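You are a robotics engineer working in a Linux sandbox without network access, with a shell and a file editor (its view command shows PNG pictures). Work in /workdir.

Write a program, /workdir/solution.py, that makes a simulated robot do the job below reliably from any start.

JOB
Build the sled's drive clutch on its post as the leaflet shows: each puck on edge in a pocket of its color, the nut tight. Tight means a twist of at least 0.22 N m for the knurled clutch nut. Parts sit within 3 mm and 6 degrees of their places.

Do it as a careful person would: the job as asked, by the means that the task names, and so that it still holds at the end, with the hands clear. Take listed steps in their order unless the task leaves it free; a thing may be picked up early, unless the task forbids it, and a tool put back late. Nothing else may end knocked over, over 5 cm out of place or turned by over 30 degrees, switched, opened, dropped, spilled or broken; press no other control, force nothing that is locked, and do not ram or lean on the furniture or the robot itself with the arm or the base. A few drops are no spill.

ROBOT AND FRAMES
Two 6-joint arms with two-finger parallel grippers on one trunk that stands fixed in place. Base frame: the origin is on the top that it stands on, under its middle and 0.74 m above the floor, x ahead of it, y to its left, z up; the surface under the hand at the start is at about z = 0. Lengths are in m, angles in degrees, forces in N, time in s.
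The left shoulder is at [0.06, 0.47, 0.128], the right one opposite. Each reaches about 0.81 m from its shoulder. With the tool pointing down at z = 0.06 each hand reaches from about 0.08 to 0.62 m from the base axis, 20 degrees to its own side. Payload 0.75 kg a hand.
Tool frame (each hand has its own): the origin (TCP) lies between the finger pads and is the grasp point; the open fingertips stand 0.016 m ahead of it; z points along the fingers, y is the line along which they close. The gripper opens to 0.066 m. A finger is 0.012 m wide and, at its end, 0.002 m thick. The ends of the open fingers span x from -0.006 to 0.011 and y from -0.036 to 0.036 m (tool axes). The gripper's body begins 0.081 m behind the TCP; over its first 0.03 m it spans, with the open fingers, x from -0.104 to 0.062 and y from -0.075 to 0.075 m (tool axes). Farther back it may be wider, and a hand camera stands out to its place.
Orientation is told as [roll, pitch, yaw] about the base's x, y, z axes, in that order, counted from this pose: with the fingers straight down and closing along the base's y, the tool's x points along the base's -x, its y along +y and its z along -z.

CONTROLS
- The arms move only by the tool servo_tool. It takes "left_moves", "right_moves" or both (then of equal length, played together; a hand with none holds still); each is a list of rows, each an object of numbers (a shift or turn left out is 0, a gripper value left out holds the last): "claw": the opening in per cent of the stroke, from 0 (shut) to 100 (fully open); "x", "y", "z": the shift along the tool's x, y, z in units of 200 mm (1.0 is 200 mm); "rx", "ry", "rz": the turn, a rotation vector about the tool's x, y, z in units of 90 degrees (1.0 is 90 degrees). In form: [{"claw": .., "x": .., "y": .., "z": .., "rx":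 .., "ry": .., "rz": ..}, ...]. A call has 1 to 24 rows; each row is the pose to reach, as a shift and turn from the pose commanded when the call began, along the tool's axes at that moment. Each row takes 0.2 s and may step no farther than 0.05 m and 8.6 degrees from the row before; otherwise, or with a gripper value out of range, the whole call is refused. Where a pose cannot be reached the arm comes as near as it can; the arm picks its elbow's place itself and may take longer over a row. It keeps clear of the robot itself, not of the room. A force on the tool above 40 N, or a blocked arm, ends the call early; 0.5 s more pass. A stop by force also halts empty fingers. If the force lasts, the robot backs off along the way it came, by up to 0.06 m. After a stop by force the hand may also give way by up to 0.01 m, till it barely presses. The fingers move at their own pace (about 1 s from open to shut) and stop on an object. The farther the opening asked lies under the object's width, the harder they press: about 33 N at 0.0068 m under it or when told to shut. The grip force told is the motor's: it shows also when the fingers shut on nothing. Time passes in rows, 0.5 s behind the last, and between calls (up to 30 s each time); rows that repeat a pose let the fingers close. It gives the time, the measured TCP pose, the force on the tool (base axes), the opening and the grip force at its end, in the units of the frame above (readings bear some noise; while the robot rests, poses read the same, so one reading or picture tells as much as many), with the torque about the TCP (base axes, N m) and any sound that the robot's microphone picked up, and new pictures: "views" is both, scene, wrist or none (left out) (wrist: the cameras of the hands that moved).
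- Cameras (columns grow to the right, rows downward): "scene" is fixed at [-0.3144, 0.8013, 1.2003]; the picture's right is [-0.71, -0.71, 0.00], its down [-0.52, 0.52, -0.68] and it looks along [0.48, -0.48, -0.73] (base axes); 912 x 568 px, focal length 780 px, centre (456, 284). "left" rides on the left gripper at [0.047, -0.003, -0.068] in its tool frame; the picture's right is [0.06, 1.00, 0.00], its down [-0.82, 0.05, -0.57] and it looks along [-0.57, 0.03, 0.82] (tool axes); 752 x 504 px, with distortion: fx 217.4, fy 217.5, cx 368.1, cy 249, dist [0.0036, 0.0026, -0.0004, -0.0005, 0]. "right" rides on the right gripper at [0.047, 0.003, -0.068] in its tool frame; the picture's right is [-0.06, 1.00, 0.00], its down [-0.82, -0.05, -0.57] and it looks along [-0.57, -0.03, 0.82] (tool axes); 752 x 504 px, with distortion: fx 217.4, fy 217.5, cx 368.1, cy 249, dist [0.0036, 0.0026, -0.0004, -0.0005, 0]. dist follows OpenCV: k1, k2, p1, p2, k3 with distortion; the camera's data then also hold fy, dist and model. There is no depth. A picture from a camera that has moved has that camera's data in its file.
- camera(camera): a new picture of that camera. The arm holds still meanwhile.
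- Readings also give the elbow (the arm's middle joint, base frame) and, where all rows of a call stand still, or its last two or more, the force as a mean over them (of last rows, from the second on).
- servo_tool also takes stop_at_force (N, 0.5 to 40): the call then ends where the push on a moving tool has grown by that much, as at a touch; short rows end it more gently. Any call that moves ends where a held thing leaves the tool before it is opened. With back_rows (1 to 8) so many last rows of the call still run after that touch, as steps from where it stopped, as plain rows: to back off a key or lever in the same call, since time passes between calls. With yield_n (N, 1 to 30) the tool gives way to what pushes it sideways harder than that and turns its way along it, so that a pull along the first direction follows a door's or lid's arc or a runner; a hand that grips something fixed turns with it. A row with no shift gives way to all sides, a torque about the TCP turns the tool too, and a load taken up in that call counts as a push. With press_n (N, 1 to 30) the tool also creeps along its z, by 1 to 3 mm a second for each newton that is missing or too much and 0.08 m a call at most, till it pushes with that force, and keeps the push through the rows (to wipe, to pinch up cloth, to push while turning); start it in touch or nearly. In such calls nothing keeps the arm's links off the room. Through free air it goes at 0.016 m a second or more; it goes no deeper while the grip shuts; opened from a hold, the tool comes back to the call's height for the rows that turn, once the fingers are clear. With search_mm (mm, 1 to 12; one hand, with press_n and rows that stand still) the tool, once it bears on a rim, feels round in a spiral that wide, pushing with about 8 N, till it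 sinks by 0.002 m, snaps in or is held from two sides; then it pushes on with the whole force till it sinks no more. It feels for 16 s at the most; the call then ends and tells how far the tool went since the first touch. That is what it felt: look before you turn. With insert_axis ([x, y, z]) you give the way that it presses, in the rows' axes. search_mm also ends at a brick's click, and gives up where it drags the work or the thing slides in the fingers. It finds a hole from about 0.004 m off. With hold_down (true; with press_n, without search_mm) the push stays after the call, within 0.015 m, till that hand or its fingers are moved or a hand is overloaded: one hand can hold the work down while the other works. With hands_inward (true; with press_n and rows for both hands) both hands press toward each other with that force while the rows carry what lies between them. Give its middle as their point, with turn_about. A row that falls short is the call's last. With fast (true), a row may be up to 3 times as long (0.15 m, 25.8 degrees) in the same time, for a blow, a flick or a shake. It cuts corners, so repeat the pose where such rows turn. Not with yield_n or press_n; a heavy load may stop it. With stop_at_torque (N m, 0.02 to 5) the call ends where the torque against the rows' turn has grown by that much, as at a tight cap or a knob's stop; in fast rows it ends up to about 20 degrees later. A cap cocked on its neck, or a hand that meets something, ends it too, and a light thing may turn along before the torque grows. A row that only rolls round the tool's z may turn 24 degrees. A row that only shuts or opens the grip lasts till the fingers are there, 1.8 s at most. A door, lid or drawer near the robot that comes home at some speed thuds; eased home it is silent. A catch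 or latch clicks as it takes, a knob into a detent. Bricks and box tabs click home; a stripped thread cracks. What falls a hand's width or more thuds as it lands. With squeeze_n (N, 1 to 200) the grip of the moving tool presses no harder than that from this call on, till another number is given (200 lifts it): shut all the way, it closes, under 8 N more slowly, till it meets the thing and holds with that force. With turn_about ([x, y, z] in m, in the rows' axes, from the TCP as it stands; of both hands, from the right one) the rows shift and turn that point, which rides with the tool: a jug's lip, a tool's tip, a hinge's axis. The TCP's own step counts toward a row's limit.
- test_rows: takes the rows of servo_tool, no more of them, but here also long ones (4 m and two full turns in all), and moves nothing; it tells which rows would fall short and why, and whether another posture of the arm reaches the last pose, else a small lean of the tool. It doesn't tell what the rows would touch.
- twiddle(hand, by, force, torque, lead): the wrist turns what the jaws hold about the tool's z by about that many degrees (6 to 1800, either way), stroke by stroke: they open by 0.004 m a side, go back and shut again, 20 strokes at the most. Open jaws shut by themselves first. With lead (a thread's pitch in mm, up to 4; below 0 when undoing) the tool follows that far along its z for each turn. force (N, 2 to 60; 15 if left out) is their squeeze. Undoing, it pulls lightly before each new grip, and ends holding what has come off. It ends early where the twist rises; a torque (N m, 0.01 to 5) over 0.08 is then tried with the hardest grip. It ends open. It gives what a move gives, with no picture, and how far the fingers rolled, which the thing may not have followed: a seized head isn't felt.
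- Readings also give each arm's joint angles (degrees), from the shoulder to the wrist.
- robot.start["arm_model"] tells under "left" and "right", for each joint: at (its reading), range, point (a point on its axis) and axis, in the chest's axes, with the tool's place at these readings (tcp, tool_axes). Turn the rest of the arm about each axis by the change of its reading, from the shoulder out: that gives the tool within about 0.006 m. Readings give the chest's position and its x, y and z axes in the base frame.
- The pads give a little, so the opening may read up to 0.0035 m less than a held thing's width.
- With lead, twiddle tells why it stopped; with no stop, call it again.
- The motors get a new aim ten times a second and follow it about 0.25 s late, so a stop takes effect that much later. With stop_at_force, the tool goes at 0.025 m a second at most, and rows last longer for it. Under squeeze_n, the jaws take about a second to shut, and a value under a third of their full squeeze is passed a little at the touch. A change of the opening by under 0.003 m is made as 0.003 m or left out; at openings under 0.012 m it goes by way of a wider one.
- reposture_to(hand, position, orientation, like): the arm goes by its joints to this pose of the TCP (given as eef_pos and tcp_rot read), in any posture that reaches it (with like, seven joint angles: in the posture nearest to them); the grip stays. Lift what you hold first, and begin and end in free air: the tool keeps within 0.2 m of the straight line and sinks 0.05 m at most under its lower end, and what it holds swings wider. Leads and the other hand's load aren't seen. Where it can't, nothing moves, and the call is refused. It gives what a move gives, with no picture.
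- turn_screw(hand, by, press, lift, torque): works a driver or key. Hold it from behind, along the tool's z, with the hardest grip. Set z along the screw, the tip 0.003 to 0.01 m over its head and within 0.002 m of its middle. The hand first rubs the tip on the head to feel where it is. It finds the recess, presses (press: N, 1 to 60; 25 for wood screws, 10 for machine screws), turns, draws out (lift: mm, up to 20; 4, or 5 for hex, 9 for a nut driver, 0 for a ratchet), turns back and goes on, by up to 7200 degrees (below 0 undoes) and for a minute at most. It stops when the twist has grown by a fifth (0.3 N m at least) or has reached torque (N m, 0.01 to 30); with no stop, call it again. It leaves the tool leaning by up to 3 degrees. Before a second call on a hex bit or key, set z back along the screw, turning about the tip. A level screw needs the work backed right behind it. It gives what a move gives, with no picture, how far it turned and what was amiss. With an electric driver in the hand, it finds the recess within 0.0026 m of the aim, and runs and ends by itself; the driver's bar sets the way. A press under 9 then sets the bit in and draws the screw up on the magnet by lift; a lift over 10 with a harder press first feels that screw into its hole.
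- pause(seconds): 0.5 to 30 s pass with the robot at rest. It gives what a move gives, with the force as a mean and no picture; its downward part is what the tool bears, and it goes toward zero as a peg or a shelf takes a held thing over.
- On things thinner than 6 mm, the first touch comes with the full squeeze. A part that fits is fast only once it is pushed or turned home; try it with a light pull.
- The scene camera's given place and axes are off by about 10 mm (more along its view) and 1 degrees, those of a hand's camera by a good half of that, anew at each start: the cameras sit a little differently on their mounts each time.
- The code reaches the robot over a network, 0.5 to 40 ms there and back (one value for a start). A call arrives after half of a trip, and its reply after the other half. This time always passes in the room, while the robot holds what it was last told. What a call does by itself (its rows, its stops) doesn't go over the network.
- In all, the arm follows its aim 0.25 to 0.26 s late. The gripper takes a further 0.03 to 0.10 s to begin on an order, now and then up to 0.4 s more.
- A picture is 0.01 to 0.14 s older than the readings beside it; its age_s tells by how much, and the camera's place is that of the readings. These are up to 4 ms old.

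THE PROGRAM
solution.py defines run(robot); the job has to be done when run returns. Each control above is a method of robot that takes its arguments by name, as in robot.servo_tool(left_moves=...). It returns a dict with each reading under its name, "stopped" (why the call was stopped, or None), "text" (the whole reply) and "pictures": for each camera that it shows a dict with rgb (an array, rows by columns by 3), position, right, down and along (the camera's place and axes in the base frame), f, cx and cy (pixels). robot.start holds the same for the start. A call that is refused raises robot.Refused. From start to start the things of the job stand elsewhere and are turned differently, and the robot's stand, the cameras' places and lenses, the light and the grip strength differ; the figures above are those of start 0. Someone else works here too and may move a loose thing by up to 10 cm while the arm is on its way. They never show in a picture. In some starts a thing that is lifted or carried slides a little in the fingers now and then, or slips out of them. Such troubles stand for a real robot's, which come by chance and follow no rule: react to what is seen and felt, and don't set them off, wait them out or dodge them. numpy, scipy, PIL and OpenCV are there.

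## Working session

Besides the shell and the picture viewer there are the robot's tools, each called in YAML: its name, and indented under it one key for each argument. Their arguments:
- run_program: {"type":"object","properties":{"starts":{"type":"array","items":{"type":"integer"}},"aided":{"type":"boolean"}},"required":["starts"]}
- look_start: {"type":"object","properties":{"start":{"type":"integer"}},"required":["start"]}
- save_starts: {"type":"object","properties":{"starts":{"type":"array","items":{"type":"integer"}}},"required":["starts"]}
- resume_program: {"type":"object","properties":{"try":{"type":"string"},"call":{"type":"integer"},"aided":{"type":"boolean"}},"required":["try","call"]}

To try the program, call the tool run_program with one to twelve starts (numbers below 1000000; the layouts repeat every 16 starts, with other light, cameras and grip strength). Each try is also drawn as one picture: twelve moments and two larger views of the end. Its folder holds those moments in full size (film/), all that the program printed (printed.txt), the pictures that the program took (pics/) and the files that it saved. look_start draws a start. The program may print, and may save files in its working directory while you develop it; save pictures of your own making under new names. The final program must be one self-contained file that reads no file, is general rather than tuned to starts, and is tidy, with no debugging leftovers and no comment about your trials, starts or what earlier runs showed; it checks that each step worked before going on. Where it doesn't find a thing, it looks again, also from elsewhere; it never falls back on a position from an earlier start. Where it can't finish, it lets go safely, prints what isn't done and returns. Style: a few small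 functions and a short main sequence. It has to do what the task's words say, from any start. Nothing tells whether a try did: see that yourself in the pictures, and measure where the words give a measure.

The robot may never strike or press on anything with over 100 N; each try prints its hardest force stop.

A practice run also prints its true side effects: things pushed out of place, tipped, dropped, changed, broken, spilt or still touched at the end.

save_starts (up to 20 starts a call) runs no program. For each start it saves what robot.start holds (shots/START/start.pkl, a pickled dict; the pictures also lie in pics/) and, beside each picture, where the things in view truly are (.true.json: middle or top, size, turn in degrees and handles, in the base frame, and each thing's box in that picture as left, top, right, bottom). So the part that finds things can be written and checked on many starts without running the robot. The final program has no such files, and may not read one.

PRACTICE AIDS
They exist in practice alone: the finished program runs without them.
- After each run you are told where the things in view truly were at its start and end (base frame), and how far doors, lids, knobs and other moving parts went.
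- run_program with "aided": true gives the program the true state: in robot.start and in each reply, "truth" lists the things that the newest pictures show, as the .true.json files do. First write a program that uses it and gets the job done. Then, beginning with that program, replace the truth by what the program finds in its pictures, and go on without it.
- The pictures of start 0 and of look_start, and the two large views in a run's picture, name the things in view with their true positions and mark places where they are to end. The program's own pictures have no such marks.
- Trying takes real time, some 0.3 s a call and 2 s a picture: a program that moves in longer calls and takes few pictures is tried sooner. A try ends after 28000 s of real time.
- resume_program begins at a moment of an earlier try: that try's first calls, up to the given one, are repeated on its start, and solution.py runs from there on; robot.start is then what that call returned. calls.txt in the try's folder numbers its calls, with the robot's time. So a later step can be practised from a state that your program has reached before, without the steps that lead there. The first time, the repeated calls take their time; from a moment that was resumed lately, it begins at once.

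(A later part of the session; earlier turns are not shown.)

run_program:
  starts: [3012,3013,3014,3015,3016,3017,3018,3019,3020,3021,3022,3023]
  aided: true

```text
start 3012: the program ran to its end; ended at 1711 s after 767 calls; force stops 0; side effects: none; picture: runs/045_start3012/film.png
truly, at the start (base frame, m): bronze bushing middle [0.219, 0.249, 0.011], turned -119.0 degrees; white thrust washer middle [0.465, -0.005, 0.016], turned -90.0 degrees; sliding sheave middle [0.337, 0.415, 0.026], turned -9.0 degrees; black spring seat middle [0.462, -0.077, 0.016], turned -88.0 degrees; black spring seat middle [0.46, -0.147, 0.016], turned -89.0 degrees; yellow clutch spring middle [0.414, 0.232, 0.012], turned -19.0 degrees; red clutch puck middle [0.255, -0.005, 0.019], turned -180.0 degrees; blue clutch puck middle [0.255, -0.101, 0.019], turned -180.0 degrees; red clutch puck middle [0.255, -0.053, 0.019], turned -180.0 degrees; blue clutch puck middle [0.255, -0.197, 0.019], turned -180.0 degrees; red clutch puck middle [0.255, -0.149, 0.019], turned -180.0 degrees; blue clutch puck middle [0.255, -0.245, 0.019], turned -180.0 degrees; stepped steel collar middle [0.121, 0.074, 0.009], turned -50.0 degrees; clutch cover middle [0.565, 0.482, 0.008], turned 68.0 degrees; steel clutch washer middle [0.465, -0.225, 0.016], turned -90.0 degrees; knurled clutch nut middle [0.147, -0.278, 0.008], turned 64.0 degrees
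truly, at the end (base frame, m): bronze bushing middle [0.3, 0.129, 0.047], turned -123.0 degrees; sliding sheave middle [0.3, 0.13, 0.088], turned -89.0 degrees; clutch cover middle [0.3, 0.13, 0.124], turned -4.0 degrees; steel clutch washer middle [0.3, 0.13, 0.134], turned 143.0 degrees; knurled clutch nut middle [0.3, 0.13, 0.144], turned -97.0 degrees; cracked wheel middle [0.4, -0.47, 0.022], turned -90.0 degrees; wheel middle [0.3, -0.73, 0.17], turned -90.0 degrees; wheel middle [0.3, -0.73, 0.104], turned -90.0 degrees; wheel middle [0.3, -0.73, 0.038], turned -90.0 degrees; axle leaflet middle [0.614, -0.56, 0.133], turned -90.0 degrees
Mishap: the sliding sheave isn't where it was
The clutch is built and its nut is tight.
cpu 86 calls 767 time 1711 checkpoint [16]

start 3013: the program ran to its end; ended at 2142 s after 987 calls; force stops 0; side effects: none; picture: runs/045_start3013/film.png
truly, at the start (base frame, m): bronze bushing middle [0.155, 0.193, 0.011], turned -44.0 degrees; white thrust washer middle [0.465, 0.095, 0.016], turned -90.0 degrees; sliding sheave middle [0.358, 0.525, 0.026], turned -68.0 degrees; black spring seat middle [0.465, 0.02, 0.016], turned -90.0 degrees; black spring seat middle [0.462, -0.058, 0.016], turned -91.0 degrees; yellow clutch spring middle [0.439, 0.226, 0.012], turned 127.0 degrees; red clutch puck middle [0.255, 0.095, 0.019], turned -180.0 degrees; blue clutch puck middle [0.255, -0.001, 0.019], turned -180.0 degrees; red clutch puck middle [0.255, 0.047, 0.019], turned -180.0 degrees; blue clutch puck middle [0.255, -0.097, 0.019], turned -180.0 degrees; red clutch puck middle [0.255, -0.049, 0.019], turned -180.0 degrees; blue clutch puck middle [0.255, -0.145, 0.019], turned -180.0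 degrees; stepped steel collar middle [0.152, 0.098, 0.009], turned -87.0 degrees; clutch cover middle [0.56, 0.556, 0.008], turned -96.0 degrees; steel clutch washer middle [0.465, -0.125, 0.016], turned -90.0 degrees; knurled clutch nut middle [0.263, -0.219, 0.008], turned 129.0 degrees
truly, at the end (base frame, m): sliding sheave middle [0.3, 0.23, 0.088], turned -169.0 degrees; clutch cover middle [0.299, 0.229, 0.124], turned 160.0 degrees; steel clutch washer middle [0.3, 0.23, 0.134], turned 134.0 degrees; knurled clutch nut middle [0.3, 0.23, 0.144], turned 111.0 degrees; wheel middle [0.3, -0.63, 0.17], turned -90.0 degrees; wheel middle [0.3, -0.63, 0.104], turned -90.0 degrees; cracked wheel middle [0.4, -0.37, 0.022], turned -90.0 degrees; wheel middle [0.3, -0.63, 0.038], turned -90.0 degrees; axle leaflet middle [0.614, -0.46, 0.133], turned -90.0 degrees
Mishap: the white thrust washer has caught on the post
Mishap: the white thrust washer has caught on the post
Mishap: the steel washer isn't where it was
The clutch is built and its nut is tight.
cpu 102 calls 987 time 2142 checkpoint [16]

start 3014: the program ran to its end; ended at 1666 s after 743 calls; force stops 0; side effects: none; picture: runs/045_start3014/film.png
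truly, at the start (base frame, m): bronze bushing middle [0.332, 0.082, 0.011], turned -25.0 degrees; white thrust washer middle [0.415, 0.045, 0.016], turned -90.0 degrees; sliding sheave middle [0.236, 0.598, 0.026], turned -6.0 degrees; black spring seat middle [0.416, -0.023, 0.016], turned -97.0 degrees; black spring seat middle [0.415, -0.105, 0.016], turned -90.0 degrees; yellow clutch spring middle [0.28, 0.33, 0.012], turned -175.0 degrees; red clutch puck middle [0.205, 0.045, 0.019], turned -180.0 degrees; blue clutch puck middle [0.205, -0.051, 0.019], turned -180.0 degrees; red clutch puck middle [0.205, -0.003, 0.019], turned -180.0 degrees; blue clutch puck middle [0.205, -0.147, 0.019], turned -180.0 degrees; red clutch puck middle [0.205, -0.099, 0.019], turned -180.0 degrees; blue clutch puck middle [0.205, -0.195, 0.019], turned -180.0 degrees; stepped steel collar middle [0.371, 0.222, 0.009], turned 70.0 degrees; clutch cover middle [0.465, 0.565, 0.008], turned 36.0 degrees; steel clutch washer middle [0.415, -0.175, 0.016], turned -90.0 degrees; knurled clutch nut middle [0.282, -0.235, 0.008], turned -51.0 degrees
truly, at the end (base frame, m): bronze bushing middle [0.25, 0.18, 0.047], turned -28.0 degrees; sliding sheave middle [0.25, 0.18, 0.088], turned -114.0 degrees; clutch cover middle [0.25, 0.18, 0.124], turned -52.0 degrees; steel clutch washer middle [0.251, 0.18, 0.134], turned 121.0 degrees; knurled clutch nut middle [0.25, 0.18, 0.144], turned 48.0 degrees; wheel middle [0.25, -0.68, 0.17], turned -90.0 degrees; cracked wheel middle [0.35, -0.42, 0.022], turned -90.0 degrees; axle spacer middle [0.25, -0.68, 0.137], turned -90.0 degrees; wheel middle [0.25, -0.68, 0.104], turned -90.0 degrees; wheel middle [0.25, -0.68, 0.038],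 turned -90.0 degrees; axle leaflet middle [0.564, -0.51, 0.133], turned -90.0 degrees
The clutch is built and its nut is tight.
cpu 88 calls 743 time 1666 checkpoint [16]

start 3015: the program ran to its end; ended at 1555 s after 707 calls; force stops 0; side effects: none; picture: runs/045_start3015/film.png
truly, at the start (base frame, m): bronze bushing middle [0.318, 0.037, 0.011], turned -83.0 degrees; white thrust washer middle [0.465, 0.095, 0.016], turned -90.0 degrees; sliding sheave middle [0.242, 0.555, 0.026], turned -27.0 degrees; black spring seat middle [0.465, 0.02, 0.016], turned -90.0 degrees; black spring seat middle [0.468, -0.055, 0.016], turned -86.0 degrees; yellow clutch spring middle [0.235, 0.4, 0.012], turned -103.0 degrees; red clutch puck middle [0.255, 0.095, 0.019], turned -180.0 degrees; blue clutch puck middle [0.255, -0.001, 0.019], turned -180.0 degrees; red clutch puck middle [0.255, 0.047, 0.019], turned -180.0 degrees; blue clutch puck middle [0.255, -0.097, 0.019], turned -180.0 degrees; red clutch puck middle [0.255, -0.049, 0.019], turned -180.0 degrees; blue clutch puck middle [0.255, -0.145, 0.019], turned -180.0 degrees; stepped steel collar middle [0.264, -0.236, 0.009], turned 175.0 degrees; clutch cover middle [0.451, 0.571, 0.008], turned -84.0 degrees; steel clutch washer middle [0.465, -0.125, 0.016], turned -90.0 degrees; knurled clutch nut middle [0.33, -0.038, 0.008], turned -118.0 degrees
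truly, at the end (base frame, m): sliding sheave middle [0.299, 0.23, 0.088], turned -110.0 degrees; clutch cover middle [0.3, 0.229, 0.124], turned -158.0 degrees; steel clutch washer middle [0.301, 0.23, 0.134], turned 146.0 degrees; knurled clutch nut middle [0.3, 0.23, 0.144], turned -144.0 degrees; wheel middle [0.3, -0.63, 0.17], turned -90.0 degrees; axle spacer middle [0.3, -0.63, 0.137], turned -90.0 degrees; wheel middle [0.3, -0.63, 0.104], turned -90.0 degrees; cracked wheel middle [0.4, -0.37, 0.022], turned -90.0 degrees; wheel middle [0.3, -0.63, 0.038], turned -90.0 degrees; axle leaflet middle [0.614, -0.46, 0.133], turned -90.0 degrees
The clutch is built and its nut is tight.
cpu 78 calls 707 time 1555 checkpoint [16]

start 3016: the program ran to its end; ended at 1711 s after 791 calls; force stops 0; side effects: none; picture: runs/045_start3016/film.png
truly, at the start (base frame, m): bronze bushing middle [0.201, 0.129, 0.011], turned 5.0 degrees; white thrust washer middle [0.514, 0.055, 0.016], turned -86.0 degrees; sliding sheave middle [0.356, 0.458, 0.026], turned 4.0 degrees; black spring seat middle [0.515, -0.03, 0.016], turned -90.0 degrees; black spring seat middle [0.515, -0.105, 0.016], turned -90.0 degrees; yellow clutch spring middle [0.24, 0.247, 0.012], turned -73.0 degrees; red clutch puck middle [0.305, 0.045, 0.019], turned -180.0 degrees; blue clutch puck middle [0.305, -0.051, 0.019], turned -180.0 degrees; red clutch puck middle [0.305, -0.003, 0.019], turned -180.0 degrees; blue clutch puck middle [0.305, -0.147, 0.019], turned -180.0 degrees; red clutch puck middle [0.305, -0.099, 0.019], turned -180.0 degrees; blue clutch puck middle [0.305, -0.195, 0.019], turned -180.0 degrees; stepped steel collar middle [0.42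, 0.037, 0.009], turned -2.0 degrees; clutch cover middle [0.536, 0.567, 0.008], turned 97.0 degrees; steel clutch washer middle [0.515, -0.175, 0.016], turned -90.0 degrees; knurled clutch nut middle [0.137, 0.07, 0.008], turned -105.0 degrees
truly, at the end (base frame, m): bronze bushing middle [0.349, 0.18, 0.047], turned 24.0 degrees; sliding sheave middle [0.35, 0.181, 0.088], turned -50.0 degrees; clutch cover middle [0.35, 0.18, 0.124], turned 20.0 degrees; steel clutch washer middle [0.349, 0.18, 0.134], turned -168.0 degrees; knurled clutch nut middle [0.35, 0.18, 0.144], turned -143.0 degrees; wheel middle [0.35, -0.68, 0.17], turned -90.0 degrees; wheel middle [0.35, -0.68, 0.104], turned -90.0 degrees; cracked wheel middle [0.45, -0.42, 0.022], turned -90.0 degrees; wheel middle [0.35, -0.68, 0.038], turned -90.0 degrees
The clutch is built and its nut is tight.
cpu 72 calls 791 time 1711 checkpoint [16]

start 3017: the program ran to its end; ended at 1883 s after 830 calls; force stops 0; side effects: none; picture: runs/045_start3017/film.png
truly, at the start (base frame, m): bronze bushing middle [0.151, 0.024, 0.011], turned 161.0 degrees; white thrust washer middle [0.415, -0.055, 0.016], turned -90.0 degrees; sliding sheave middle [0.096, 0.246, 0.026], turned -4.0 degrees; black spring seat middle [0.416, -0.123, 0.016], turned -89.0 degrees; black spring seat middle [0.415, -0.205, 0.016], turned -90.0 degrees; yellow clutch spring middle [0.143, 0.113, 0.012], turned 101.0 degrees; red clutch puck middle [0.205, -0.055, 0.019], turned -180.0 degrees; blue clutch puck middle [0.205, -0.151, 0.019], turned -180.0 degrees; red clutch puck middle [0.205, -0.103, 0.019], turned -180.0 degrees; blue clutch puck middle [0.205, -0.247, 0.019], turned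 -180.0 degrees; red clutch puck middle [0.205, -0.199, 0.019], turned -180.0 degrees; blue clutch puck middle [0.205, -0.295, 0.019], turned -180.0 degrees; stepped steel collar middle [0.505, -0.194, 0.009], turned -74.0 degrees; clutch cover middle [0.346, 0.467, 0.008], turned 169.0 degrees; steel clutch washer middle [0.415, -0.275, 0.016], turned -90.0 degrees; knurled clutch nut middle [0.276, -0.361, 0.008], turned 104.0 degrees
truly, at the end (base frame, m): sliding sheave middle [0.25, 0.08, 0.088], turned -7.0 degrees; clutch cover middle [0.251, 0.081, 0.124], turned 85.0 degrees; steel clutch washer middle [0.25, 0.079, 0.134], turned 101.0 degrees; knurled clutch nut middle [0.25, 0.08, 0.144], turned -36.0 degrees; cracked wheel middle [0.35, -0.52, 0.022], turned -90.0 degrees; wheel middle [0.25, -0.78, 0.17], turned -90.0 degrees; axle spacer middle [0.25, -0.78, 0.137], turned -90.0 degrees; wheel middle [0.25, -0.78, 0.104], turned -90.0 degrees; axle leaflet middle [0.564, -0.61, 0.133], turned -90.0 degrees; axle spacer middle [0.25, -0.78, 0.071], turned -90.0 degrees; clutch leaflet middle [0.562, 0.183, 0.133], turned -91.0 degrees; wheel middle [0.25, -0.78, 0.038], turned -90.0 degrees
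The clutch is built and its nut is tight.
cpu 80 calls 830 time 1883 checkpoint [16]

start 3018: the program ran to its end; ended at 1765 s after 823 calls; force stops 0; side effects: none; picture: runs/045_start3018/film.png
truly, at the start (base frame, m): bronze bushing middle [0.198, 0.333, 0.011], turned -23.0 degrees; white thrust washer middle [0.465, 0.045, 0.016], turned -90.0 degrees; sliding sheave middle [0.305, 0.494, 0.026], turned -166.0 degrees; black spring seat middle [0.465, -0.03, 0.016], turned -90.0 degrees; black spring seat middle [0.465, -0.105, 0.016], turned -90.0 degrees; yellow clutch spring middle [0.267, 0.343, 0.012], turned -87.0 degrees; red clutch puck middle [0.255, 0.045, 0.019], turned -180.0 degrees; blue clutch puck middle [0.255, -0.051, 0.019], turned -180.0 degrees; red clutch puck middle [0.255, -0.003, 0.019], turned -180.0 degrees; blue clutch puck middle [0.255, -0.147, 0.019], turned -180.0 degrees; red clutch puck middle [0.255, -0.099, 0.019], turned -180.0 degrees; blue clutch puck middle [0.255, -0.195, 0.019], turned -180.0 degrees; stepped steel collar middle [0.164, 0.236, 0.009], turned -19.0 degrees; clutch cover middle [0.535, 0.545, 0.008], turned -180.0 degrees; steel clutch washer middle [0.465, -0.175, 0.016], turned -90.0 degrees; knurled clutch nut middle [0.439, 0.327, 0.008], turned 165.0 degrees
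truly, at the end (base frame, m): sliding sheave middle [0.3, 0.18, 0.088], turned 89.0 degrees; clutch cover middle [0.3, 0.179, 0.124], turned 78.0 degrees; steel clutch washer middle [0.301, 0.18, 0.134], turned 179.0 degrees; knurled clutch nut middle [0.3, 0.18, 0.144], turned -2.0 degrees; wheel middle [0.3, -0.68, 0.17], turned -90.0 degrees; cracked wheel middle [0.4, -0.42, 0.022], turned -90.0 degrees; wheel middle [0.3, -0.68, 0.104], turned -90.0 degrees; wheel middle [0.3, -0.68, 0.038], turned -90.0 degrees; axle leaflet middle [0.614, -0.51, 0.133], turned -90.0 degrees
The clutch is built and its nut is tight.
cpu 71 calls 823 time 1765 checkpoint [16]

start 3019: the program ran to its end; ended at 1704 s after 760 calls; force stops 0; side effects: none; picture: runs/045_start3019/film.png
truly, at the start (base frame, m): bronze bushing middle [0.314, 0.055, 0.011], turned 85.0 degrees; white thrust washer middle [0.415, -0.005, 0.016], turned -90.0 degrees; sliding sheave middle [0.198, 0.291, 0.026], turned 1.0 degrees; black spring seat middle [0.419, -0.071, 0.016], turned -87.0 degrees; black spring seat middle [0.415, -0.155, 0.016], turned -90.0 degrees; yellow clutch spring middle [0.392, 0.163, 0.012], turned -136.0 degrees; red clutch puck middle [0.205, -0.005, 0.019], turned -180.0 degrees; blue clutch puck middle [0.205, -0.101, 0.019], turned -180.0 degrees; red clutch puck middle [0.205, -0.053, 0.019], turned -180.0 degrees; blue clutch puck middle [0.205, -0.197, 0.019], turned -180.0 degrees; red clutch puck middle [0.205, -0.149, 0.019], turned -180.0 degrees; blue clutch puck middle [0.205, -0.245, 0.019], turned -180.0 degrees; stepped steel collar middle [0.132, 0.052, 0.009], turned -121.0 degrees; clutch cover middle [0.373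, 0.503, 0.008], turned 116.0 degrees; steel clutch washer middle [0.415, -0.225, 0.016], turned -90.0 degrees; knurled clutch nut middle [0.316, -0.25, 0.008], turned 126.0 degrees
truly, at the end (base frame, m): sliding sheave middle [0.25, 0.13, 0.088], turned -25.0 degrees; clutch cover middle [0.25, 0.13, 0.124], turned 28.0 degrees; steel clutch washer middle [0.251, 0.129, 0.134], turned -172.0 degrees; knurled clutch nut middle [0.25, 0.13, 0.144], turned 53.0 degrees; cracked wheel middle [0.35, -0.47, 0.022], turned -90.0 degrees; wheel middle [0.25, -0.73, 0.17], turned -90.0 degrees; axle spacer middle [0.25, -0.73, 0.137], turned -90.0 degrees; wheel middle [0.25, -0.73, 0.104], turned -90.0 degrees; axle spacer middle [0.25, -0.73, 0.071], turned -90.0 degrees; axle leaflet middle [0.564, -0.56, 0.133], turned -90.0 degrees; wheel middle [0.25, -0.73, 0.038], turned -90.0 degrees
Mishap: the left arm was stopped in row 5 (left hand): the held thing left the tool
The clutch is built and its nut is tight.
cpu 83 calls 760 time 1704 checkpoint [16]

start 3020: the program ran to its end; ended at 4900 s after 1325 calls; force stops 0; side effects: none; picture: runs/045_start3020/film.png
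truly, at the start (base frame, m): bronze bushing middle [0.398, 0.18, 0.011], turned 49.0 degrees; white thrust washer middle [0.515, -0.055, 0.016], turned -90.0 degrees; sliding sheave middle [0.243, 0.301, 0.026], turned -68.0 degrees; black spring seat middle [0.515, -0.13, 0.016], turned -90.0 degrees; black spring seat middle [0.515, -0.205, 0.016], turned -90.0 degrees; yellow clutch spring middle [0.5, 0.143, 0.012], turned -11.0 degrees; red clutch puck middle [0.305, -0.055, 0.019], turned -180.0 degrees; blue clutch puck middle [0.305, -0.151, 0.019], turned -180.0 degrees; red clutch puck middle [0.305, -0.103, 0.019], turned -180.0 degrees; blue clutch puck middle [0.305, -0.247, 0.019], turned -180.0 degrees; red clutch puck middle [0.305, -0.199, 0.019], turned -180.0 degrees; blue clutch puck middle [0.305, -0.295, 0.019], turned -180.0 degrees; stepped steel collar middle [0.679, -0.329, 0.009], turned -5.0 degrees; clutch cover middle [0.584, 0.467, 0.008], turned -146.0 degrees; steel clutch washer middle [0.515, -0.275, 0.016], turned -90.0 degrees; knurled clutch nut middle [0.445, -0.035, 0.008], turned -87.0 degrees
truly, at the end (base frame, m): bronze bushing middle [0.349, 0.08, 0.047], turned -42.0 degrees; white thrust washer middle [0.35, 0.08, 0.126], turned -45.0 degrees; sliding sheave middle [0.243, 0.301, 0.026], turned -68.0 degrees; black spring seat middle [0.515, -0.13, 0.016], turned -90.0 degrees; black spring seat middle [0.515, -0.205, 0.016], turned -90.0 degrees; yellow clutch spring middle [0.5, 0.143, 0.012], turned -11.0 degrees; red clutch puck middle [0.101, -0.023, 0.014], turned 115.0 degrees; blue clutch puck middle [0.305, -0.151, 0.019], turned -180.0 degrees; red clutch puck middle [0.305, -0.103, 0.019], turned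 -180.0 degrees; blue clutch puck middle [0.305, -0.247, 0.019], turned -180.0 degrees; red clutch puck middle [0.305, -0.199, 0.019], turned -180.0 degrees; blue clutch puck middle [0.305, -0.295, 0.019], turned -180.0 degrees; stepped steel collar middle [0.679, -0.329, 0.009], turned -5.0 degrees; clutch cover middle [0.584, 0.467, 0.008], turned -146.0 degrees; steel clutch washer middle [0.515, -0.275, 0.016], turned -90.0 degrees; knurled clutch nut middle [0.445, -0.035, 0.008], turned -87.0 degrees
Mishap: the white thrust washer isn't in its place
Mishap: the white thrust washer has no room around it
Mishap: the white thrust washer isn't where it was
Mishap: the white thrust washer isn't where it was
Mishap: the white thrust washer has no room around it
Mishap: the white thrust washer isn't where it was
Mishap: the white thrust washer isn't where it was
Mishap: the white thrust washer isn't where it was
Mishap: the white thrust washer isn't where it was
Mishap: the white thrust washer isn't where it was
Mishap: the white thrust washer isn't where it was
Mishap: the white thrust washer isn't where it was
Mishap: the white thrust washer isn't where it was
Mishap: the white thrust washer has no room around it
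Mishap: the white thrust washer isn't where it was
Mishap: the white thrust washer isn't where it was
Mishap: the white thrust washer isn't where it was
Mishap: the white thrust washer has no room around it
Mishap: the white thrust washer has no room around it
Mishap: the white thrust washer has no room around it
Stopped, because a step went wrong again and again. Not done: white thrust washer, sliding sheave, black spring seat, clutch spring, black spring seat, red puck, blue puck, red puck, blue puck, red puck, blue puck, stepped collar, clutch cover, steel washer, clutch nut, tightening the nut.
cpu 1839 calls 1325 time 4900 checkpoint [1]

start 3021: the program ran to its end; ended at 2161 s after 931 calls; force stops 0; side effects: none; picture: runs/045_start3021/film.png
truly, at the start (base frame, m): bronze bushing middle [0.126, 0.075, 0.011], turned -78.0 degrees; white thrust washer middle [0.464, -0.104, 0.016], turned -92.0 degrees; sliding sheave middle [0.133, 0.273, 0.026], turned 66.0 degrees; black spring seat middle [0.465, -0.18, 0.016], turned -90.0 degrees; black spring seat middle [0.465, -0.255, 0.016], turned -90.0 degrees; yellow clutch spring middle [0.404, -0.018, 0.012], turned 116.0 degrees; red clutch puck middle [0.255, -0.105, 0.019], turned -180.0 degrees; blue clutch puck middle [0.255, -0.201, 0.019], turned -180.0 degrees; red clutch puck middle [0.255, -0.153, 0.019], turned -180.0 degrees; blue clutch puck middle [0.255, -0.297, 0.019], turned -180.0 degrees; red clutch puck middle [0.255, -0.249, 0.019], turned -180.0 degrees; blue clutch puck middle [0.255, -0.345, 0.019], turned -180.0 degrees; stepped steel collar middle [0.326, -0.418, 0.009], turned -18.0 degrees; clutch cover middle [0.434, 0.327, 0.008], turned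 -15.0 degrees; steel clutch washer middle [0.465, -0.325, 0.016], turned -90.0 degrees; knurled clutch nut middle [0.383, -0.219, 0.008], turned -126.0 degrees
truly, at the end (base frame, m): sliding sheave middle [0.299, 0.03, 0.088], turned 78.0 degrees; red clutch puck middle [0.314, -0.013, 0.094], turned 109.0 degrees; clutch cover middle [0.3, 0.031, 0.124], turned -74.0 degrees; steel clutch washer middle [0.3, 0.031, 0.134], turned 45.0 degrees; knurled clutch nut middle [0.3, 0.03, 0.144], turned 1.0 degrees; cracked wheel middle [0.4, -0.57, 0.022], turned -90.0 degrees; wheel middle [0.3, -0.83, 0.17], turned -90.0 degrees; axle spacer middle [0.3, -0.83, 0.137], turned -90.0 degrees
Mishap: the sliding sheave isn't where it was
Mishap: the blue puck isn't in its place
Mishap: the blue puck isn't between the fingers
The clutch is built and its nut is tight.
cpu 121 calls 931 time 2161 checkpoint [16]

start 3022: the program ran to its end; ended at 1769 s after 781 calls; force stops 0; side effects: none; picture: runs/045_start3022/film.png
truly, at the start (base frame, m): bronze bushing middle [0.201, 0.181, 0.011], turned -133.0 degrees; white thrust washer middle [0.514, 0.053, 0.016], turned -88.0 degrees; sliding sheave middle [0.29, 0.498, 0.026], turned 34.0 degrees; black spring seat middle [0.51, -0.028, 0.016], turned -93.0 degrees; black spring seat middle [0.515, -0.105, 0.016], turned -90.0 degrees; yellow clutch spring middle [0.37, 0.287, 0.012], turned -159.0 degrees; red clutch puck middle [0.305, 0.045, 0.019], turned -180.0 degrees; blue clutch puck middle [0.305, -0.051, 0.019], turned -180.0 degrees; red clutch puck middle [0.305, -0.003, 0.019], turned -180.0 degrees; blue clutch puck middle [0.305, -0.147, 0.019], turned -180.0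 degrees; red clutch puck middle [0.305, -0.099, 0.019], turned -180.0 degrees; blue clutch puck middle [0.305, -0.195, 0.019], turned -180.0 degrees; stepped steel collar middle [0.487, 0.284, 0.009], turned 116.0 degrees; clutch cover middle [0.532, 0.471, 0.008], turned -176.0 degrees; steel clutch washer middle [0.515, -0.175, 0.016], turned -90.0 degrees; knurled clutch nut middle [0.276, 0.111, 0.008], turned -95.0 degrees
truly, at the end (base frame, m): sliding sheave middle [0.35, 0.18, 0.088], turned -35.0 degrees; clutch cover middle [0.35, 0.18, 0.124], turned 119.0 degrees; steel clutch washer middle [0.35, 0.181, 0.134], turned 115.0 degrees; knurled clutch nut middle [0.35, 0.18, 0.144], turned -109.0 degrees; wheel middle [0.35, -0.68, 0.17], turned -90.0 degrees; wheel middle [0.35, -0.68, 0.104], turned -90.0 degrees; cracked wheel middle [0.45, -0.42, 0.022], turned -90.0 degrees; wheel middle [0.35, -0.68, 0.038], turned -90.0 degrees
Mishap: the clutch nut isn't where it was
The clutch is built and its nut is tight.
cpu 82 calls 781 time 1769 checkpoint [16]

start 3023: the program ran to its end; ended at 1825 s after 829 calls; force stops 0; side effects: none; picture: runs/045_start3023/film.png
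truly, at the start (base frame, m): bronze bushing middle [0.402, 0.093, 0.011], turned -67.0 degrees; white thrust washer middle [0.515, 0.045, 0.016], turned -90.0 degrees; sliding sheave middle [0.256, 0.43, 0.026], turned -85.0 degrees; black spring seat middle [0.515, -0.03, 0.016], turned -90.0 degrees; black spring seat middle [0.515, -0.105, 0.016], turned -90.0 degrees; yellow clutch spring middle [0.511, 0.16, 0.012], turned 26.0 degrees; red clutch puck middle [0.305, 0.045, 0.019], turned -180.0 degrees; blue clutch puck middle [0.305, -0.051, 0.019], turned -180.0 degrees; red clutch puck middle [0.305, -0.003, 0.019], turned -180.0 degrees; blue clutch puck middle [0.305, -0.147, 0.019], turned -180.0 degrees; red clutch puck middle [0.305, -0.099, 0.019], turned -180.0 degrees; blue clutch puck middle [0.305, -0.195, 0.019], turned -180.0 degrees; stepped steel collar middle [0.391, -0.005, 0.009], turned 54.0 degrees; clutch cover middle [0.595, 0.542, 0.008], turned -148.0 degrees; steel clutch washer middle [0.515, -0.175, 0.016], turned -90.0 degrees; knurled clutch nut middle [0.223, -0.013, 0.008], turned -136.0 degrees
truly, at the end (base frame, m): bronze bushing middle [0.35, 0.18, 0.047], turned -73.0 degrees; sliding sheave middle [0.35, 0.18, 0.088], turned -135.0 degrees; clutch cover middle [0.351, 0.179, 0.124], turned 141.0 degrees; steel clutch washer middle [0.35, 0.179, 0.134], turned 126.0 degrees; knurled clutch nut middle [0.35, 0.18, 0.144], turned -164.0 degrees; wheel middle [0.35, -0.68, 0.17], turned -90.0 degrees; axle spacer middle [0.35, -0.68, 0.137], turned -90.0 degrees; wheel middle [0.35, -0.68, 0.104], turned -90.0 degrees; cracked wheel middle [0.45, -0.42, 0.022], turned -90.0 degrees; axle spacer middle [0.35, -0.68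, 0.071], turned -90.0 degrees; wheel middle [0.35, -0.68, 0.038], turned -90.0 degrees
Mishap: the bronze bushing isn't where it was
Mishap: the steel washer has caught on the post
Mishap: the steel washer has caught on the post
The clutch is built and its nut is tight.
cpu 77 calls 829 time 1825 checkpoint [16]
```

```bash
cd /workdir; ls runs | tail -15; wc -l dev/src/*.py
```

```text
044_start3009
044_start3010
044_start3011
045_start3012
045_start3013
045_start3014
045_start3015
045_start3016
045_start3017
045_start3018
045_start3019
045_start3020
045_start3021
045_start3022
045_start3023
  172 dev/src/10_parts.py
  186 dev/src/20_view.py
  209 dev/src/25_find.py
  259 dev/src/30_arm.py
  250 dev/src/40_bench.py
  241 dev/src/50_handle.py
  294 dev/src/60_build.py
 1611 total
```

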